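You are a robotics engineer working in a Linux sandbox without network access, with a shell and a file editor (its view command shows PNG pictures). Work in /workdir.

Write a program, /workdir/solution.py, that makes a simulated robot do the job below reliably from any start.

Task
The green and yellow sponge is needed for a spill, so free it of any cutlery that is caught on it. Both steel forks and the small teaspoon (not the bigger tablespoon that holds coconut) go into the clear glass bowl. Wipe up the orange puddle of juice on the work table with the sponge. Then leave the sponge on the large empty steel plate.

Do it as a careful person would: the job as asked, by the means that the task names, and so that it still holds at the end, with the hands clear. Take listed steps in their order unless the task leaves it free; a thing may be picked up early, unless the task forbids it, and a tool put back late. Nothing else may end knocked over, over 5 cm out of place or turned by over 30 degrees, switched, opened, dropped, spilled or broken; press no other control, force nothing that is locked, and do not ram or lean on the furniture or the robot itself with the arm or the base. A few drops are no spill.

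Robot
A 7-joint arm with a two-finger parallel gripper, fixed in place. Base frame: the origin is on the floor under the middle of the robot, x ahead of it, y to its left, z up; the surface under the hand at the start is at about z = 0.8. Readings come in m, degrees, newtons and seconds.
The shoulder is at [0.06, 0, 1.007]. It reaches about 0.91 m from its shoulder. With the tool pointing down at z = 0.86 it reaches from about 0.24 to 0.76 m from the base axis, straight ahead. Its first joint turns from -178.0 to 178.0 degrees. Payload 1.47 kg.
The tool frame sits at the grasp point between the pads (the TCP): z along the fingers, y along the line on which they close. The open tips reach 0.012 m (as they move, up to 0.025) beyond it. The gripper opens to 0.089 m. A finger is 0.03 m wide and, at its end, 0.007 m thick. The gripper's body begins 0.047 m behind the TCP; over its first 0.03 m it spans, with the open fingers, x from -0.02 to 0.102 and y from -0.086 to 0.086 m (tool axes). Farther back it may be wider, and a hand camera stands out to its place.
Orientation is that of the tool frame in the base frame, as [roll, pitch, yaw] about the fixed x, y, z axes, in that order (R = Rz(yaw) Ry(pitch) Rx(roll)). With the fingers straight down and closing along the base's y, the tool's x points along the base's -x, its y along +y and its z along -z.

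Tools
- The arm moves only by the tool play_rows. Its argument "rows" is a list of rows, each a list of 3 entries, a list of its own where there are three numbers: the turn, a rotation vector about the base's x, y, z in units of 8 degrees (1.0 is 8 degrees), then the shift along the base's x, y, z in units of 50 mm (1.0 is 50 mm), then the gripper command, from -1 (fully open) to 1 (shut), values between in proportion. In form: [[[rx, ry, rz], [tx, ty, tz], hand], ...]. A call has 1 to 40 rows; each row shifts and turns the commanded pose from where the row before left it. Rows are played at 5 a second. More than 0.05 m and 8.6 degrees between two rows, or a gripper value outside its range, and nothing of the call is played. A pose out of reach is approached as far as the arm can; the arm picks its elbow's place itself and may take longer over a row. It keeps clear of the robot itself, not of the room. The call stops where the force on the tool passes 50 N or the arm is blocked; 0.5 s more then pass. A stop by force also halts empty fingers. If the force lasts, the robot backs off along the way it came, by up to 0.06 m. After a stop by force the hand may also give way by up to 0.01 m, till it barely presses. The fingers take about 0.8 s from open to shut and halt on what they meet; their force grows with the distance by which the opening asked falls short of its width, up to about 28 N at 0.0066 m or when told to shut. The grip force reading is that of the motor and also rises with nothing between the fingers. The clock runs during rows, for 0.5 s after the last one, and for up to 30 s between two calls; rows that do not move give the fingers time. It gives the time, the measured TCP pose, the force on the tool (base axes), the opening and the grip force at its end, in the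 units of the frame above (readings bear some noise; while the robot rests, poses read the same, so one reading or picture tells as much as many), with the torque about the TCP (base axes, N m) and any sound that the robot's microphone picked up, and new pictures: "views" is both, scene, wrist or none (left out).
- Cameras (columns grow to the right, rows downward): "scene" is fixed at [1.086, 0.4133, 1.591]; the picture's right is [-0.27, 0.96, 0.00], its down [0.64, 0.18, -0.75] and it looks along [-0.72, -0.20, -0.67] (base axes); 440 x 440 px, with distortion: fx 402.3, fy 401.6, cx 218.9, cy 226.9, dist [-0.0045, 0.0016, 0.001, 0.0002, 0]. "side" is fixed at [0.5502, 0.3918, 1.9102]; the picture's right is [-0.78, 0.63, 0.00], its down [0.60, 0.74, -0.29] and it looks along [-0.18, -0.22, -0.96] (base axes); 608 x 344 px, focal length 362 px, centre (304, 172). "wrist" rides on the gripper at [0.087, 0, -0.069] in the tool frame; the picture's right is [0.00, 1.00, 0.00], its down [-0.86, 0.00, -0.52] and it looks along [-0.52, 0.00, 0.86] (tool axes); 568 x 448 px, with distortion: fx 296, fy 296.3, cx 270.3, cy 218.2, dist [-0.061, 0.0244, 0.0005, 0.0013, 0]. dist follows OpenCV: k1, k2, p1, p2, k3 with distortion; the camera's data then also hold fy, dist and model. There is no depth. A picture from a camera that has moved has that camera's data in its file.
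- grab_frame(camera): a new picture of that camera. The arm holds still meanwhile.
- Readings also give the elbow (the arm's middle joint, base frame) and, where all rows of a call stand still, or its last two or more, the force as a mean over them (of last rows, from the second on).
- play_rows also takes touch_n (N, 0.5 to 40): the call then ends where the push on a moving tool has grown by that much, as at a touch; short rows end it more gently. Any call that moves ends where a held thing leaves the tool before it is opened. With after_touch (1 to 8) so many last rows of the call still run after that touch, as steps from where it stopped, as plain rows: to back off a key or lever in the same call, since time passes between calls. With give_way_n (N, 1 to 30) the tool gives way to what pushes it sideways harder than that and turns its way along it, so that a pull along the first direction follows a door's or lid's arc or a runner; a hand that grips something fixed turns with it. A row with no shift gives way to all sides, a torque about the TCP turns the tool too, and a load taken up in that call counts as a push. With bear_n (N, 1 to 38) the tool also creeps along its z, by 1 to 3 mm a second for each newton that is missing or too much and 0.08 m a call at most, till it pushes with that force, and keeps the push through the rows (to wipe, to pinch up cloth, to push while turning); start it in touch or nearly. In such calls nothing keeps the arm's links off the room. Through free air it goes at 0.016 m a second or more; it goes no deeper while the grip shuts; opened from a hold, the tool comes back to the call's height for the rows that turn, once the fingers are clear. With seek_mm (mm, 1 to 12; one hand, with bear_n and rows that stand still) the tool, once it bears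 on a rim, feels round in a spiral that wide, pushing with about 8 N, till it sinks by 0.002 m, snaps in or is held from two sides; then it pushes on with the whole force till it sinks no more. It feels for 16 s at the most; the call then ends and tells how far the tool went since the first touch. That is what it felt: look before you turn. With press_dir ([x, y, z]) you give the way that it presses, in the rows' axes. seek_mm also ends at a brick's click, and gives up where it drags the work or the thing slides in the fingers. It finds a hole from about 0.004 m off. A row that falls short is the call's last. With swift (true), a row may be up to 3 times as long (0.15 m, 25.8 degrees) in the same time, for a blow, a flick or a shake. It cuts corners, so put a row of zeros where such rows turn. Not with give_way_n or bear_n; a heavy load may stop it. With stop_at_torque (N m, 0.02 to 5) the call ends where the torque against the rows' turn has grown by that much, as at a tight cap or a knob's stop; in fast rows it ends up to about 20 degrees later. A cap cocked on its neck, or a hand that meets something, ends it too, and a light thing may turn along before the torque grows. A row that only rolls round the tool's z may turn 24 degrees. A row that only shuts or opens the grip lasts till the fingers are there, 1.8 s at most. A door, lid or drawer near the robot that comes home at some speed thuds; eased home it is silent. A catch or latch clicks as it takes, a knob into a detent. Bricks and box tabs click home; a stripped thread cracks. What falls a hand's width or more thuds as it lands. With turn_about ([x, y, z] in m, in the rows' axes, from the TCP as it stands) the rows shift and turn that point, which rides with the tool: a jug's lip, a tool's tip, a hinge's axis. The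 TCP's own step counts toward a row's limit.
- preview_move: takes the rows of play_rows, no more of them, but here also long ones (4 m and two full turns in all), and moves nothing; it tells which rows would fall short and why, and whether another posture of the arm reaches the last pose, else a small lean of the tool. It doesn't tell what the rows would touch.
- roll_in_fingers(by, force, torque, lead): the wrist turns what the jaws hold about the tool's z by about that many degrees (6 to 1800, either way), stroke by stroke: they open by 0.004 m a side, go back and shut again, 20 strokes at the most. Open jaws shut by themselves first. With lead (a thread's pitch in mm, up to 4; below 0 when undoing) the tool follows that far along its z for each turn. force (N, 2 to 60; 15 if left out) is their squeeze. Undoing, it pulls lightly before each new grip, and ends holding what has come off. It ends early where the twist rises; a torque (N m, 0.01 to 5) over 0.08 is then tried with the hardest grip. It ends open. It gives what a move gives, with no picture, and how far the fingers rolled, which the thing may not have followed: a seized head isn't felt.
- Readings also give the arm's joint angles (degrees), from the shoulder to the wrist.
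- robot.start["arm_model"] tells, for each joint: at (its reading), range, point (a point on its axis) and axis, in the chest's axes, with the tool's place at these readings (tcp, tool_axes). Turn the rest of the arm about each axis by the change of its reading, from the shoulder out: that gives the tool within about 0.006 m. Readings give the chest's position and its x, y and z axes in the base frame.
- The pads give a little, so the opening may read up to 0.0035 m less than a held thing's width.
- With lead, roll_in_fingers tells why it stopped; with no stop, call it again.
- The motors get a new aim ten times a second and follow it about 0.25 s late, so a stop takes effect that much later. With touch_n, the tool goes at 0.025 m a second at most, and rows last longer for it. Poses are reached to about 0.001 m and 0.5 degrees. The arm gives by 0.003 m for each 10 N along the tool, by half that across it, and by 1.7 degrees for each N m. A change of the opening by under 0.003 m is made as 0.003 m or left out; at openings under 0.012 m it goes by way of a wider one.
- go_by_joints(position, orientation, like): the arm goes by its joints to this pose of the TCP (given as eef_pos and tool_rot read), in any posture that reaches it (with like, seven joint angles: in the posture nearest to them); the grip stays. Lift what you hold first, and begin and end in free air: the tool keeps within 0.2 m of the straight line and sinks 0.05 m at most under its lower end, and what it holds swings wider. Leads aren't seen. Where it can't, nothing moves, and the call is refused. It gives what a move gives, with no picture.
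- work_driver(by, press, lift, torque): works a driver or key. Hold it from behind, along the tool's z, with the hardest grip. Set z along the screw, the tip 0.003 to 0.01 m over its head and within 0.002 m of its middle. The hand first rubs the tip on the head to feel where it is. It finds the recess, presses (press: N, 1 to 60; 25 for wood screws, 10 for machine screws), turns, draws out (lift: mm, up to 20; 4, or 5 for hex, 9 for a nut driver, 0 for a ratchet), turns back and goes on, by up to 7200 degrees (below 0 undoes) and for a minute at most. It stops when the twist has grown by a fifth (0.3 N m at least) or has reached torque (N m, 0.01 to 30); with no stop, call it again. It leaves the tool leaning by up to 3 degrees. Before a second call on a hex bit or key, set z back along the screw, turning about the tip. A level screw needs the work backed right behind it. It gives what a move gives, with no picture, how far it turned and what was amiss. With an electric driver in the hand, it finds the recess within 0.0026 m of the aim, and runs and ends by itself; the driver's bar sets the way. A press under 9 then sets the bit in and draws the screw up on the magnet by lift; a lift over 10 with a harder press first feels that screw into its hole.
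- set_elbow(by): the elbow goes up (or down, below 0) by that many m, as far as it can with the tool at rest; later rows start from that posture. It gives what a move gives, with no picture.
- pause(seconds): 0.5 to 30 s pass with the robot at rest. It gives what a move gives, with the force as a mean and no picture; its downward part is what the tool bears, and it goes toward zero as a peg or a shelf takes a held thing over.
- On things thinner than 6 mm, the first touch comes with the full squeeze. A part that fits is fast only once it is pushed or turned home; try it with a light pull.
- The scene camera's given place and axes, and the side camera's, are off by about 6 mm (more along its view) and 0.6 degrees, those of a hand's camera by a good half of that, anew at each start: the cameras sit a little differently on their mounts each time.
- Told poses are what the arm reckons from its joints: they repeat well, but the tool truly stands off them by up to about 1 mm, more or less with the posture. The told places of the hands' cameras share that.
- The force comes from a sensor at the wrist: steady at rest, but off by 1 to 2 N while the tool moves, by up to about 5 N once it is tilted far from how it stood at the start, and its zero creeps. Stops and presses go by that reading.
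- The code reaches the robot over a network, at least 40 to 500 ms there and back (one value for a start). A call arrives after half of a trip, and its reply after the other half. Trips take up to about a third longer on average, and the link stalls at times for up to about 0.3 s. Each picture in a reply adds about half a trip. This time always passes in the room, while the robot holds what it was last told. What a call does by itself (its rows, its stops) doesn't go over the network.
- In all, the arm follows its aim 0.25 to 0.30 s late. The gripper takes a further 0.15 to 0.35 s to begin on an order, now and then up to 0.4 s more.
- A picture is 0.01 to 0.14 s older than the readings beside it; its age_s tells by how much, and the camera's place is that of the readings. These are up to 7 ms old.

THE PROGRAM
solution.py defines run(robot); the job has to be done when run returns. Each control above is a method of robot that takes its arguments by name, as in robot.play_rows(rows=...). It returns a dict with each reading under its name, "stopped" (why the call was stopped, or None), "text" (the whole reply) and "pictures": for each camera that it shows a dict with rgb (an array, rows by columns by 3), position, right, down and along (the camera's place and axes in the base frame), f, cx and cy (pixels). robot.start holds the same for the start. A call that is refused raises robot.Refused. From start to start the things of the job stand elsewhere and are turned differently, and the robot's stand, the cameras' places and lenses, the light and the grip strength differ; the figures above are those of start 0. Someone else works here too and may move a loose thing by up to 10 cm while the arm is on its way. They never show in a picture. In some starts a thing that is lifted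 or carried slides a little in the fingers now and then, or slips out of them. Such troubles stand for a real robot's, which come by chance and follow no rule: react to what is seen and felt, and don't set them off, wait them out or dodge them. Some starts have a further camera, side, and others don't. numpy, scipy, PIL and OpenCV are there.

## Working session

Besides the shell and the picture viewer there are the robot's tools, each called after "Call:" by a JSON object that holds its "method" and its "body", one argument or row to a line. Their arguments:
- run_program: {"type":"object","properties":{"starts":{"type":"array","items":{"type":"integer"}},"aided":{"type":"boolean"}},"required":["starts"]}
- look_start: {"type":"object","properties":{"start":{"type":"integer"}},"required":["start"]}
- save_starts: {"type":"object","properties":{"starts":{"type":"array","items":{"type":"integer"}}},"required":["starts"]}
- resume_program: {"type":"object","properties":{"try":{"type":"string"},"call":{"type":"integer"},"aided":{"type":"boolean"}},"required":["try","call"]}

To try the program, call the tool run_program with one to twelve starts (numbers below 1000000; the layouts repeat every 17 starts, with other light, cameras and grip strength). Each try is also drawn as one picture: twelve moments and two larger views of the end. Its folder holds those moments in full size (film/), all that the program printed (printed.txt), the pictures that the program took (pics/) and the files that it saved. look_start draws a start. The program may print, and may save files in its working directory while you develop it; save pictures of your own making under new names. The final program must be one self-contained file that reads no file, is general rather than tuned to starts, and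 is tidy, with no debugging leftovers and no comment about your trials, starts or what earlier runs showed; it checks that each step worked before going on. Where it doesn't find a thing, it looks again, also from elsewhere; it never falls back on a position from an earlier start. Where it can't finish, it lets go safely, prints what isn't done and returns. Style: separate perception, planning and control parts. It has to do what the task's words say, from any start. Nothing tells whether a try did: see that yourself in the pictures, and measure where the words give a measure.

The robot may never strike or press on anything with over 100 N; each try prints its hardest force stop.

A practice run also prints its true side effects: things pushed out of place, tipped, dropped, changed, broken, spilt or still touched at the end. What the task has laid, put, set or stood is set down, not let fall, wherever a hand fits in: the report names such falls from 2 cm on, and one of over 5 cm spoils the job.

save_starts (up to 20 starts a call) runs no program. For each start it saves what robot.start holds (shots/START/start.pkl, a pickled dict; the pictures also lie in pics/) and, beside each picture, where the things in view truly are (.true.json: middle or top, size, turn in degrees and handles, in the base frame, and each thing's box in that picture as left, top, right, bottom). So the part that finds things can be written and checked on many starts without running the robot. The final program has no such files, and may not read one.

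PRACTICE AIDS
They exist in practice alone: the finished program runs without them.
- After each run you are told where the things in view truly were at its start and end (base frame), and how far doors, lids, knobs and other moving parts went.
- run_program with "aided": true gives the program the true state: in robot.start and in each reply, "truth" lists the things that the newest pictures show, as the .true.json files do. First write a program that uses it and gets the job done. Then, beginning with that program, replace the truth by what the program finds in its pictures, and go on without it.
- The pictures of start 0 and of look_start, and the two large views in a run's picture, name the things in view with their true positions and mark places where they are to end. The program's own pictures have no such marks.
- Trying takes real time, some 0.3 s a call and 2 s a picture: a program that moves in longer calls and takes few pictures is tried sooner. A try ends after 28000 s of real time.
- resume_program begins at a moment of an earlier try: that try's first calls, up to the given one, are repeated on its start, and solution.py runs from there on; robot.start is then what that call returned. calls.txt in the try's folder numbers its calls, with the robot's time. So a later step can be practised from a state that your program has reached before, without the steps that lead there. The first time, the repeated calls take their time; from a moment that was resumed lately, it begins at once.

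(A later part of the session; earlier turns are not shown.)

View /workdir/dev/m0.png

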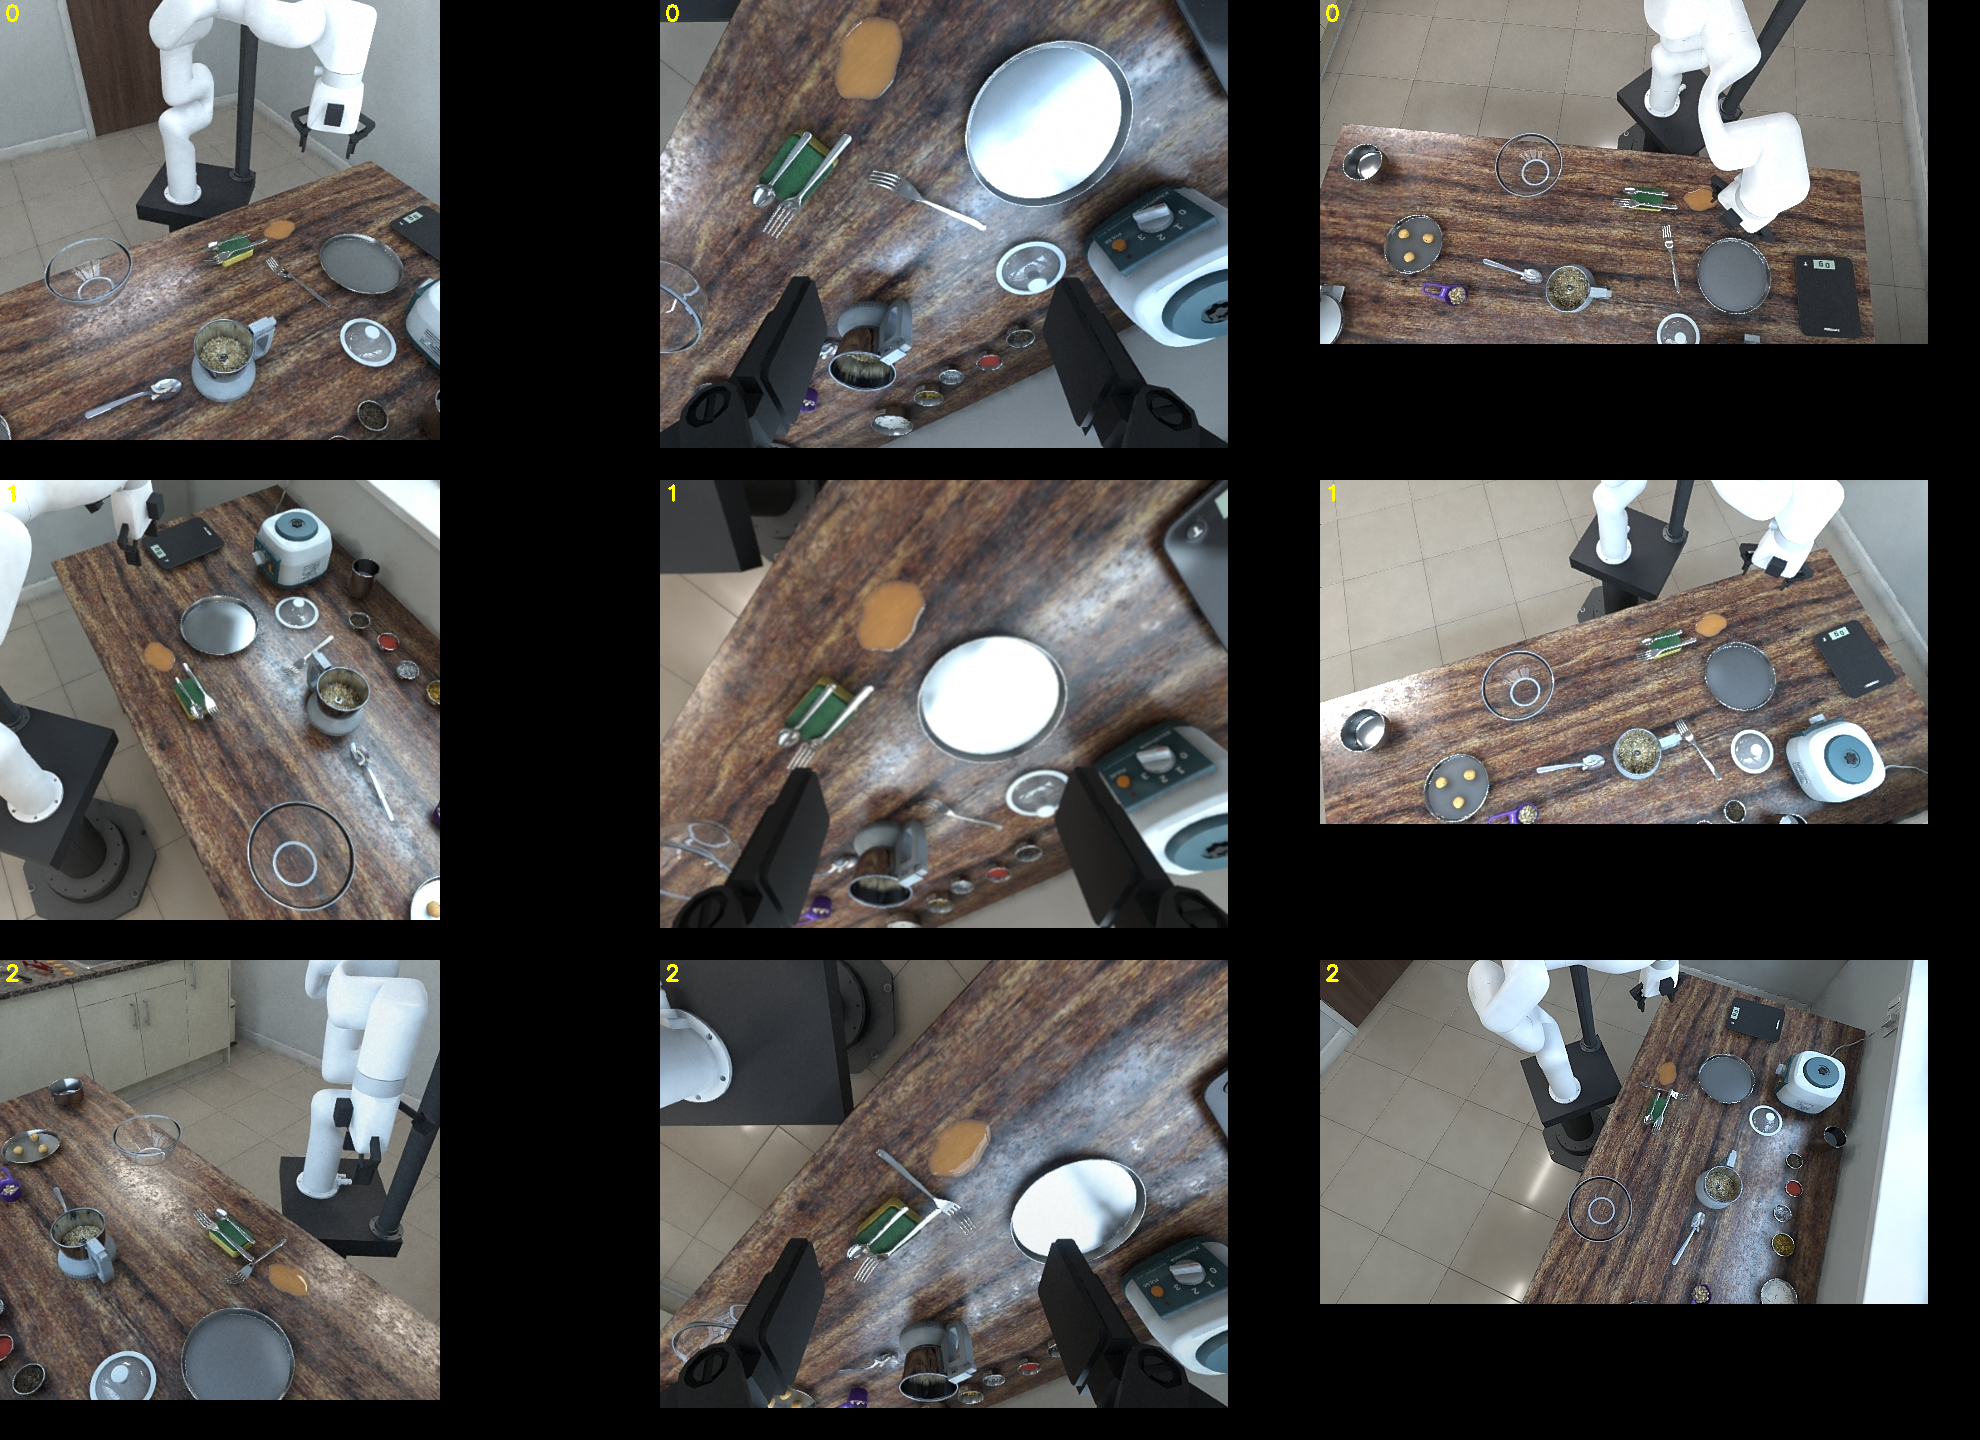

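View /workdir/dev/m1.png

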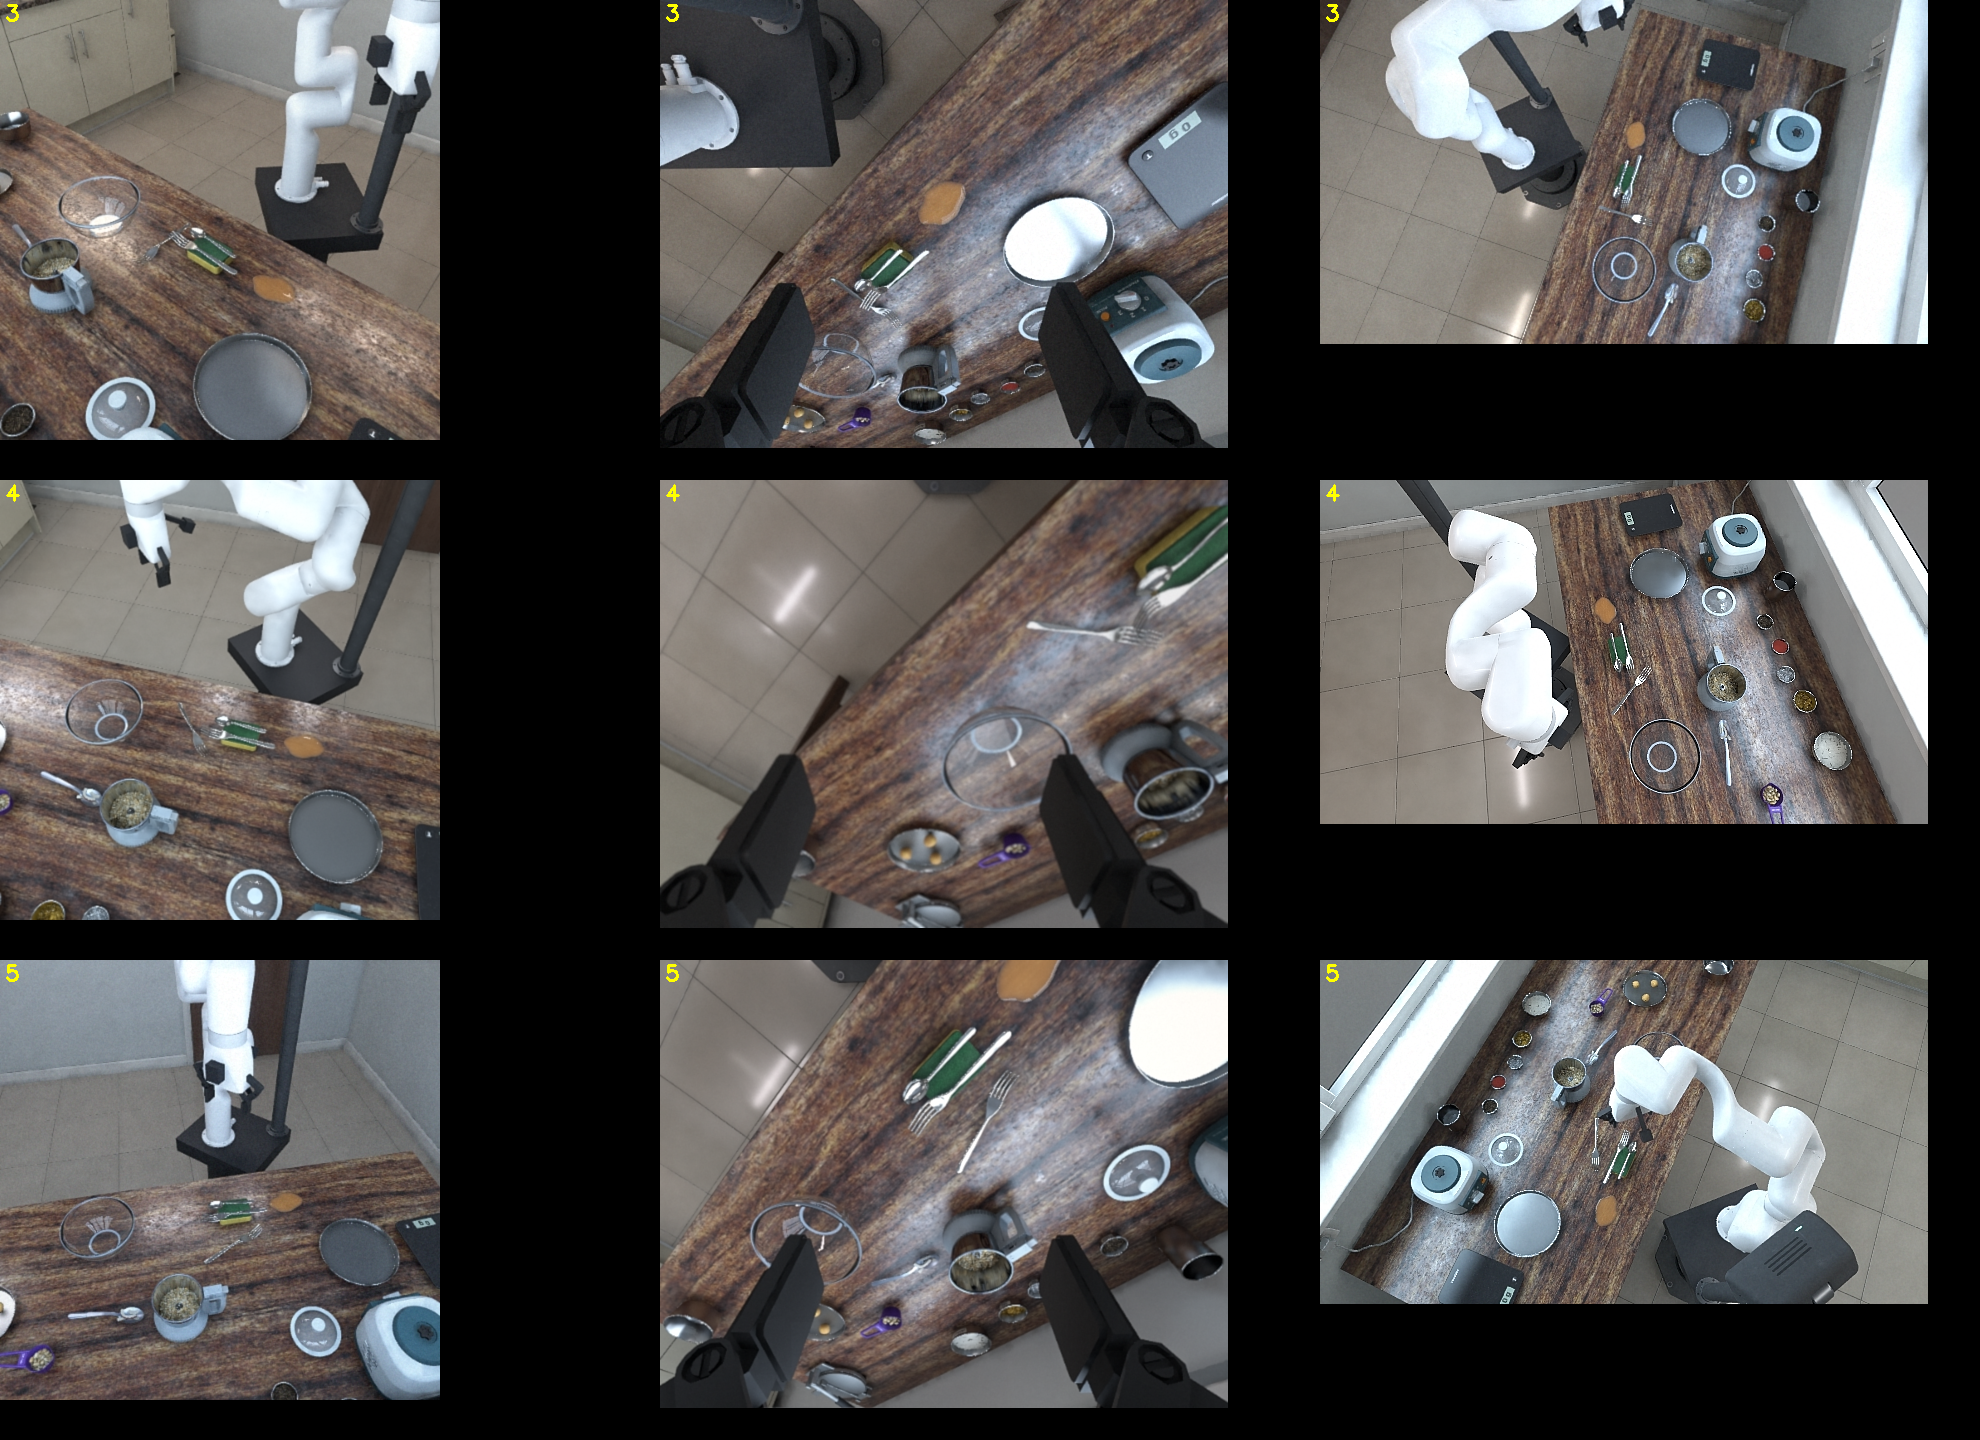

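View /workdir/dev/m2.png

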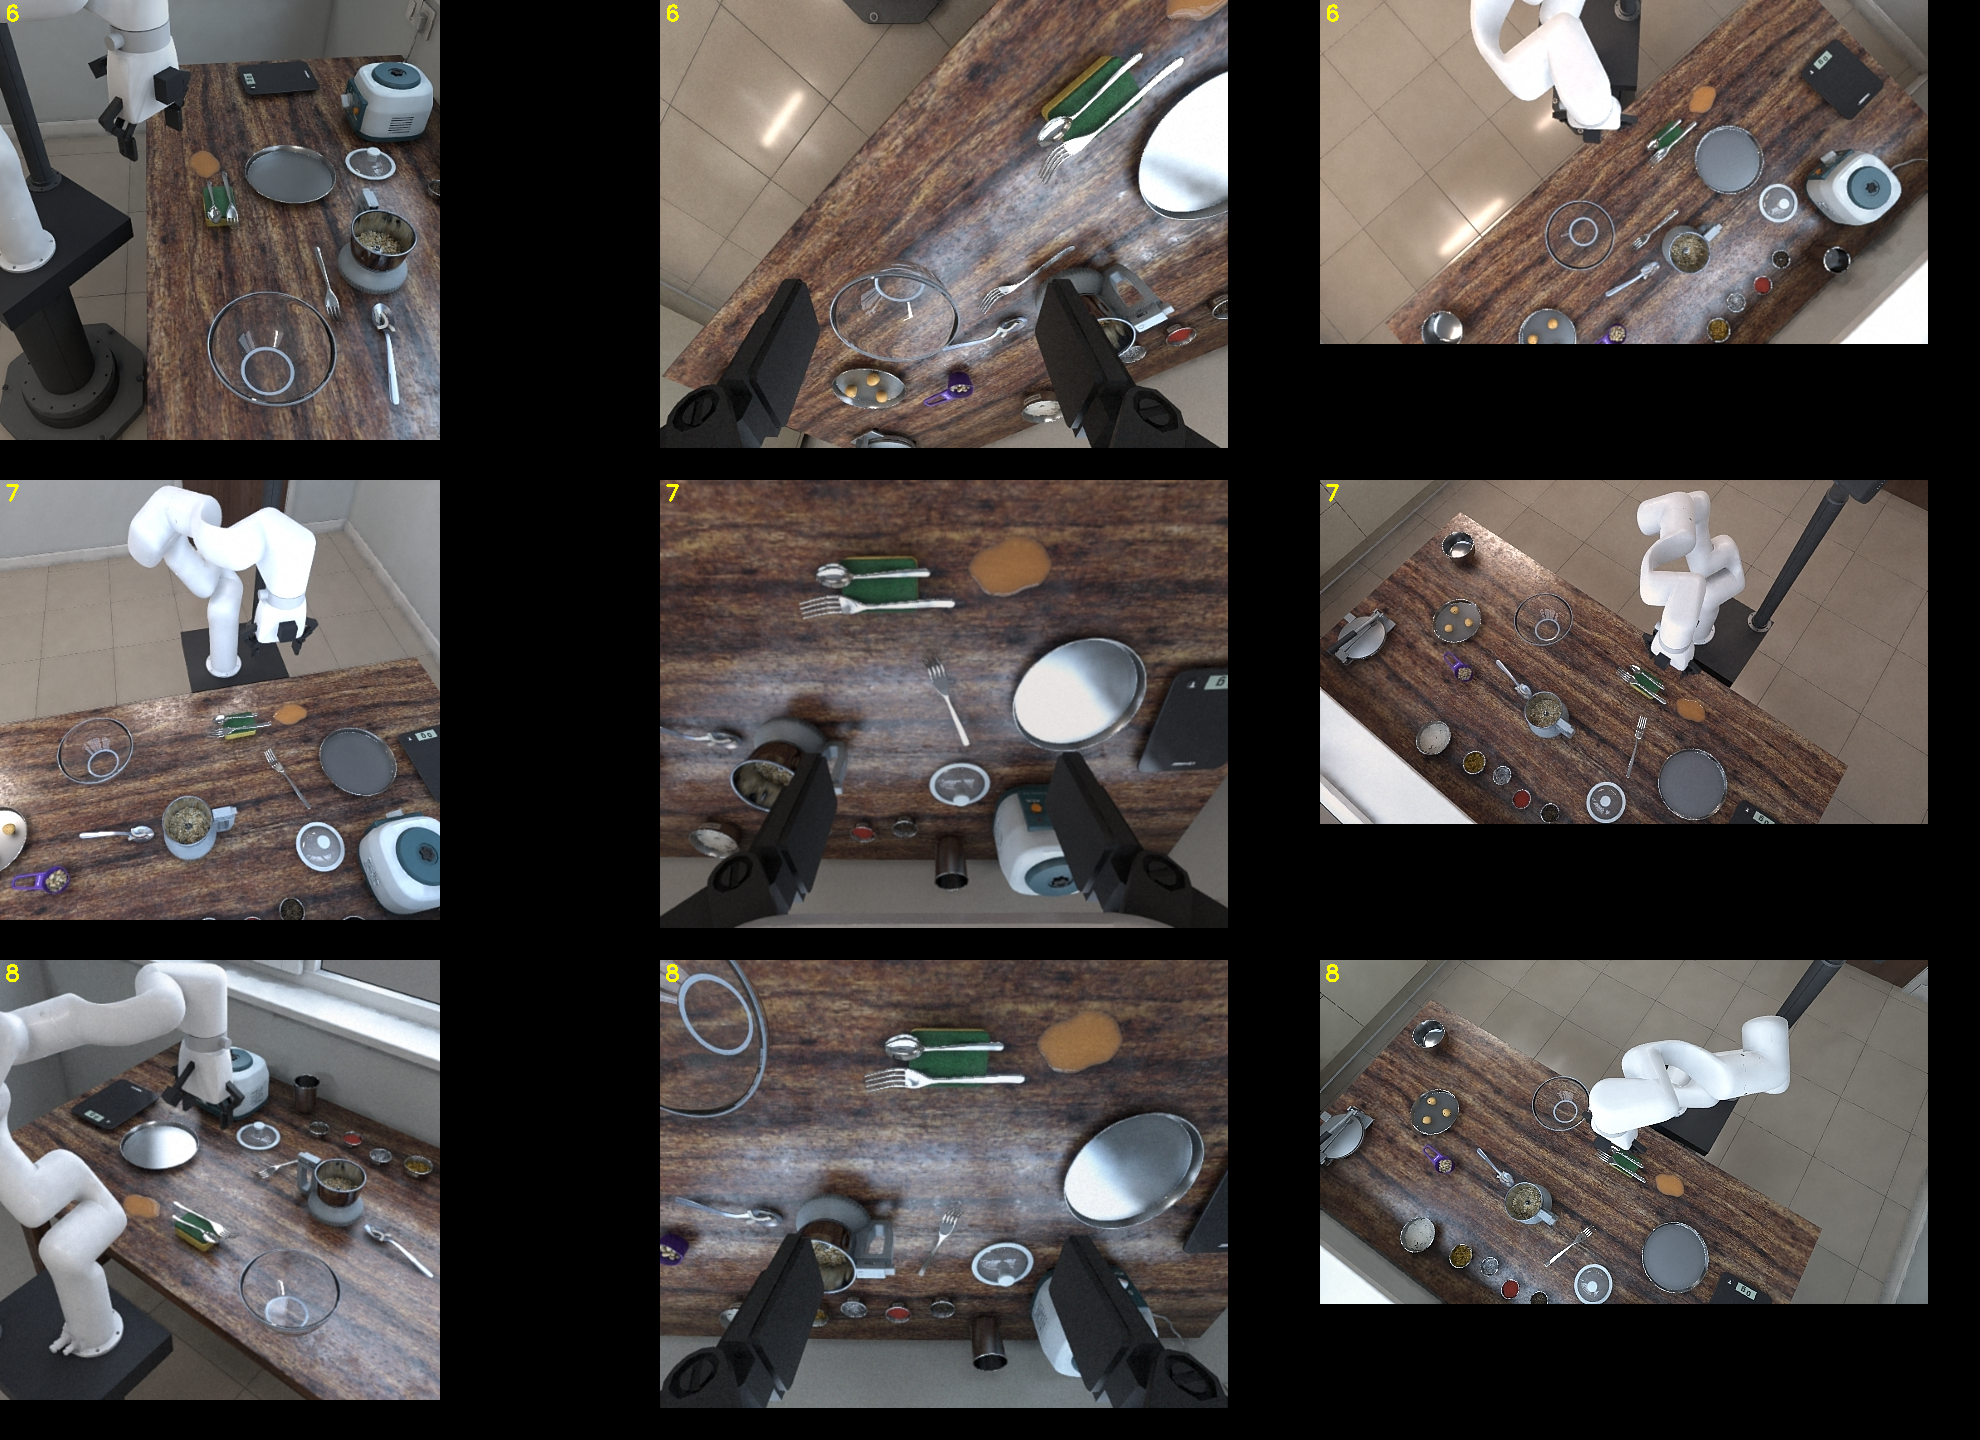

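View /workdir/dev/m3.png

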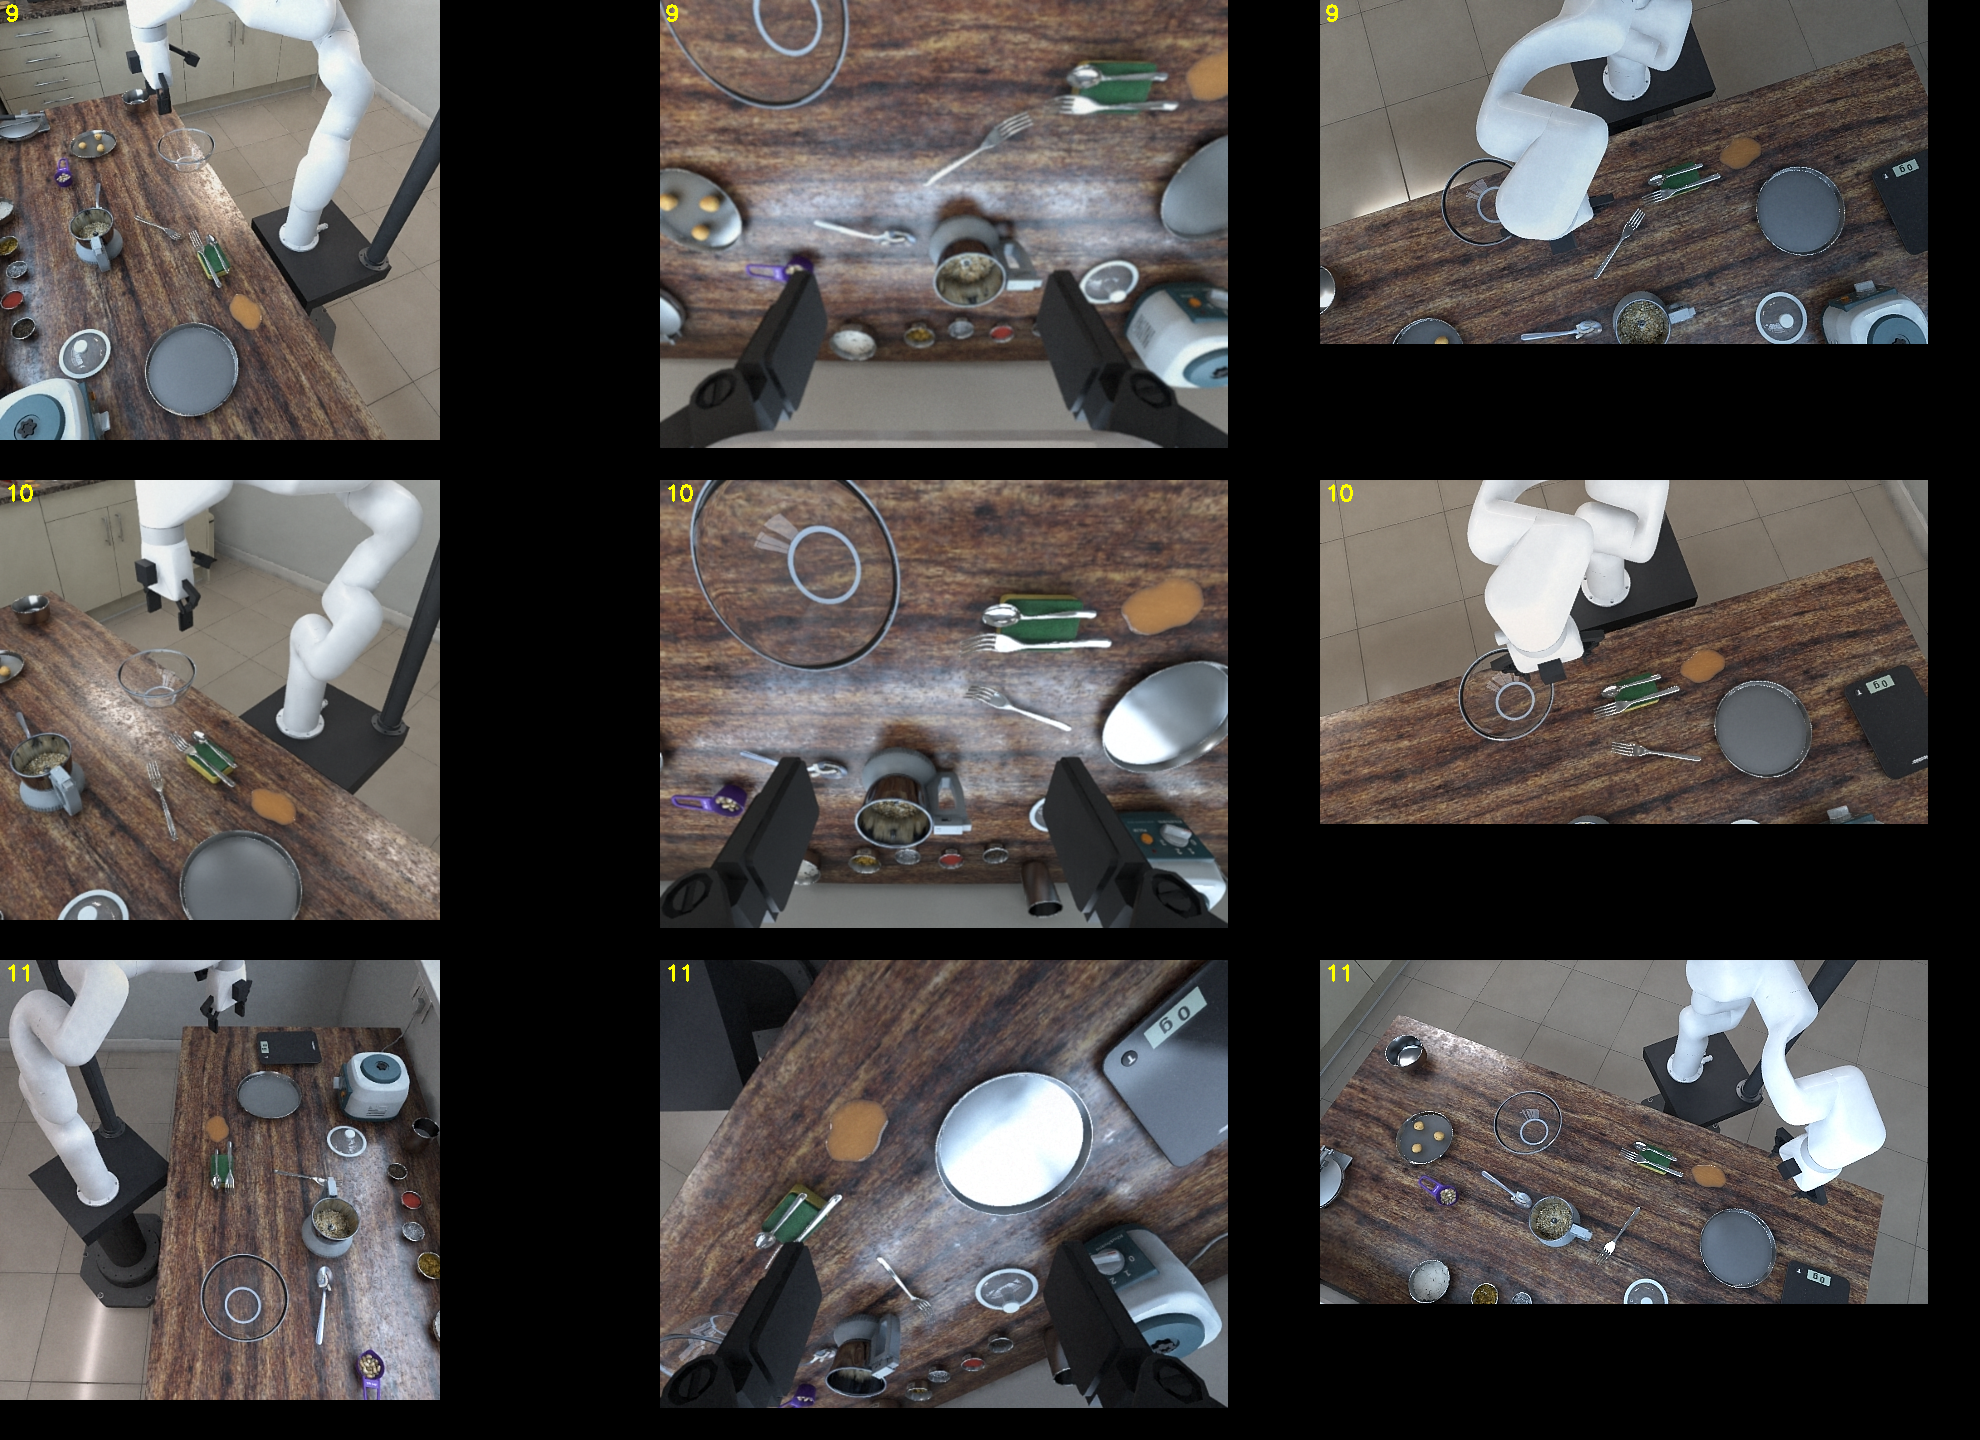

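View /workdir/dev/m4.png

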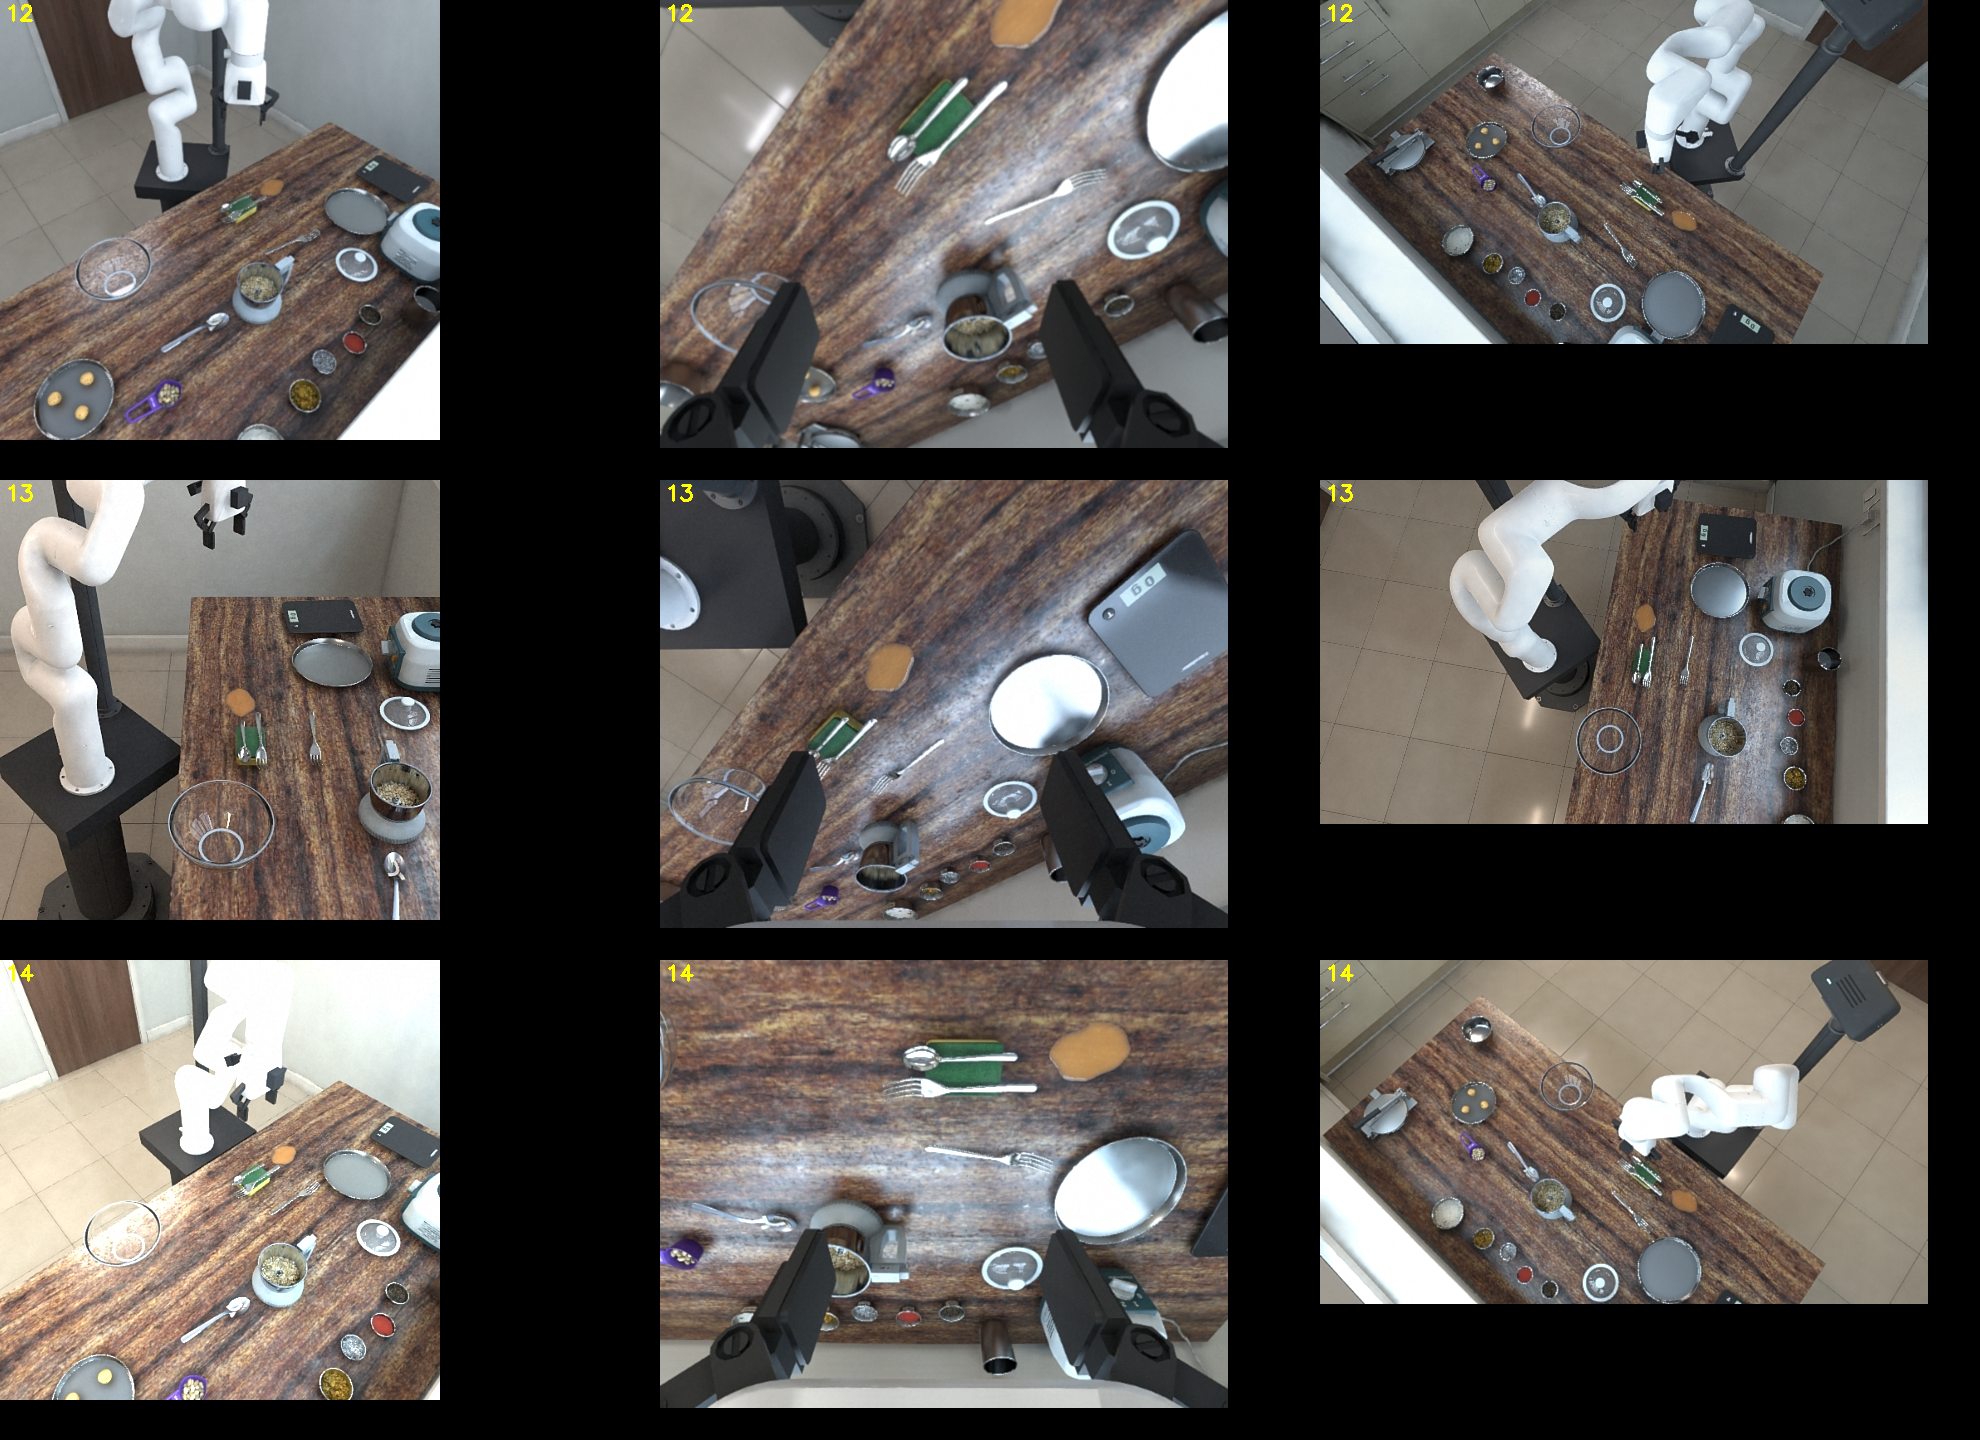

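View /workdir/dev/m5.png

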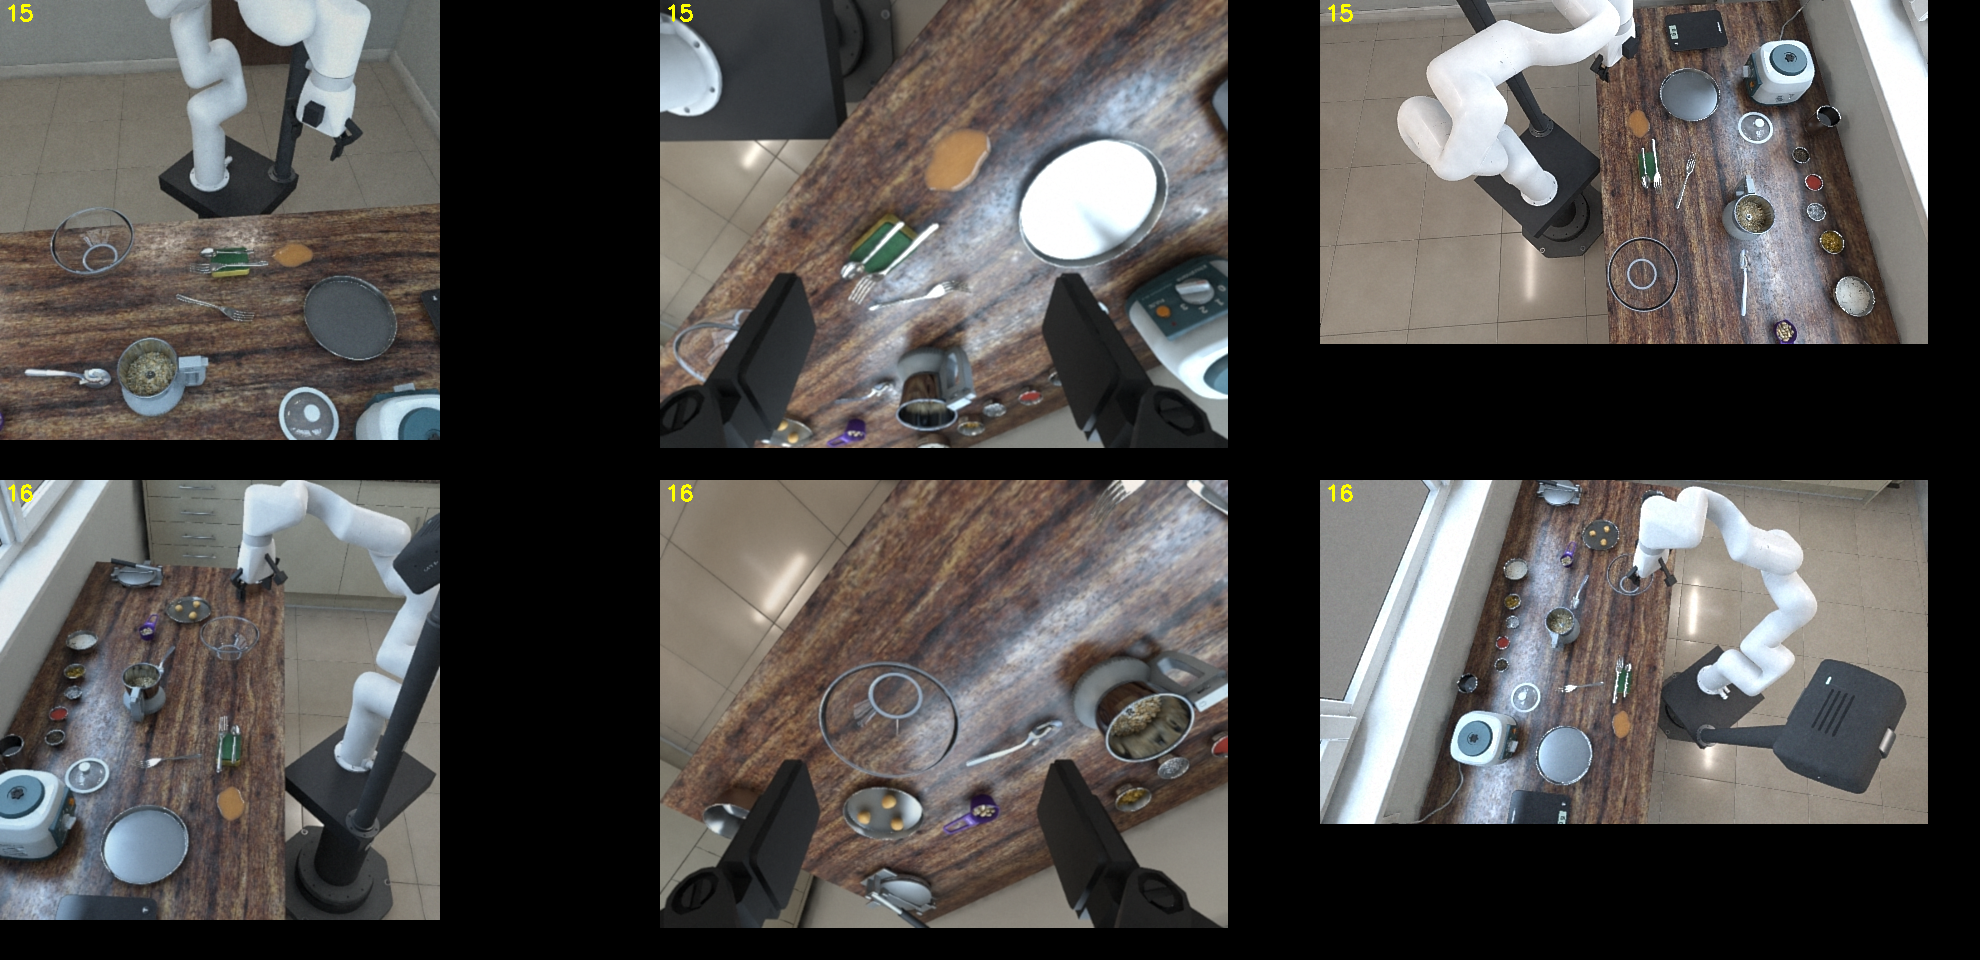

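```bash
cd /workdir; cat > dev/base.py <<'E'
import numpy as np, pickle, json, time
from scipy.spatial.transform import Rotation as Rot

def down(heading, pitch=0.0):
    """tool down, tool x toward heading (deg); pitch>0 raises the camera side"""
    R = Rot.from_euler('z', heading, degrees=True).as_matrix() @ np.diag([1., -1., -1.])
    return R @ Rot.from_euler('y', pitch, degrees=True).as_matrix()

class Arm:
    def __init__(s, robot):
        s.robot = robot; s.last = robot.start; s.hand = -1.0; s.n = 0
    @property
    def pos(s): return np.array(s.last['eef_pos'], float)
    @property
    def R(s): return Rot.from_euler('xyz', s.last['tool_rot'], degrees=True).as_matrix()
    def show(s, tag=''):
        r = s.last
        print(tag, 't', r['t'], r['eef_pos'], r['tool_rot'], 'F', r['wrist_force'], 'T', r['wrist_torque'], 'w', r['width'], r['grip_force'], 'q', r['joint angles'], r['stopped'])
    def play(s, rows, **kw):
        for i in range(0, len(rows), 40):
            s.last = s.robot.play_rows(rows=rows[i:i+40], **kw)
            if s.last['stopped']: break
        return s.last
    def move(s, pos, R=None, step=0.04, turn=7.5, **kw):
        d = np.array(pos) - s.pos
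        rv = np.zeros(3) if R is None else Rot.from_matrix(R @ s.R.T).as_rotvec(degrees=True)
        n = int(max(1, np.ceil(np.linalg.norm(d)/step), np.ceil(np.linalg.norm(rv)/turn)))
        return s.play([[(rv/n/8).tolist(), (d/n/0.05).tolist(), s.hand]]*n, **kw)
    def grip(s, width):
        s.hand = float(np.clip(1 - 2*width/0.089, -1, 1))
        return s.play([[[0,0,0],[0,0,0],s.hand]]*2)
    def joints(s, pos, R, j7=None):
        az = np.degrees(np.arctan2(pos[1], pos[0]-0.06))
        hd = np.degrees(np.arctan2(R[1,0], R[0,0]))
        like = [az, 0, 0, 90, 0, 90, (az-hd+180) % 360-180]
        s.last = s.robot.go_by_joints(position=list(map(float,pos)), orientation=Rot.from_matrix(R).as_euler('xyz', degrees=True).tolist(), like=like)
        return s.last
    def pic(s, cam='wrist', tag=''):
        r = s.robot.grab_frame(camera=cam)
        p = r['pictures'][cam]
        s.n += 1
        pickle.dump(dict(p, cam=cam, pos=s.pos, R=s.R, width=s.last['width'], truth=r.get('truth')), open(f'p{s.n:03d}_{cam}_{tag}.pkl', 'wb'))
        return r

def truth(r, name):
    t = r['truth']
    if isinstance(t, dict): t = t['things']
    return [x for x in t if x['name'] == name]
E
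cat > dev/exp1.py <<'E'
def cam_pose(target, h, heading, pitch):
    R = down(heading, pitch)
    along = R @ np.array([-0.52, 0, 0.855])
    c = np.array(target) - along * h / -along[2]
    return c - R @ np.array([0.087, 0, -0.069]), R

def run(robot):
    a = Arm(robot)
    print(robot.start['truth'])
    print([m for m in dir(robot) if not m.startswith('_')])
    sp = np.array(truth(robot.start, 'sponge')[0]['centre'])
    bw = np.array(truth(robot.start, 'glass mixing bowl')[0]['centre'])
    fk = np.array(min(truth(robot.start, 'fork'), key=lambda f: f['centre'][2])['centre'])
    p, R = cam_pose([sp[0], sp[1], 0.8], 0.42, 45, -31)
    r = a.joints(p, R); print(r['text']); print(r.keys()); a.show(p)
    r = a.pic(tag='high'); print(r['text'], r.keys())
    for h in (0.3, 0.2):
        p, R = cam_pose([sp[0], sp[1], 0.8], h, 45, -31)
        a.move(p, R); a.show(p); a.pic(tag='sponge')
    p, R = cam_pose([fk[0], fk[1], 0.8], 0.22, 45, -31)
    a.move(p, R); a.show(p); a.pic(tag='fork')
    a.move([0.45, 0.13, 1.0], down(45)); a.show()
    for w in (0.089, 0.06, 0.04, 0.025, 0.012, 0.0):
        a.grip(w); a.show(w)
        a.move([0.45, 0.13, 0.84], down(45)); a.show()
        r = a.move([0.45, 0.13, 0.80], step=0.003, touch_n=3); a.show('touch')
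        if w == 0.089: print(r['text'])
        a.move(a.pos + [0, 0, 0.02])
    a.grip(0.025)
    a.move([0.45, 0.13, 1.0], down(15)); a.pic('scene', 'g25'); a.pic('wrist', 'g25')
    a.move([0.45, 0.13, 1.0], down(-75)); a.pic('scene', 'g25')
    a.grip(0.089)
    p, R = cam_pose([bw[0], bw[1], 0.84], 0.26, -5, -31)
    a.move(a.pos + [0,0,0.1], down(-5)); a.move(p, R); a.show(p); a.pic(tag='bowl')
    a.move([0.42, 0.2, 1.1], down(-5))
    a.move([0.42, 0.2, 1.0], down(120)); a.show()
    a.move([0.42, 0.14, 0.92], down(126, 20)); a.show(); a.pic(tag='bowlside')
    a.move([0.42, 0.14, 1.1]); a.show()
E
cat dev/base.py dev/exp1.py > solution.py
```

```text
(no output)
```

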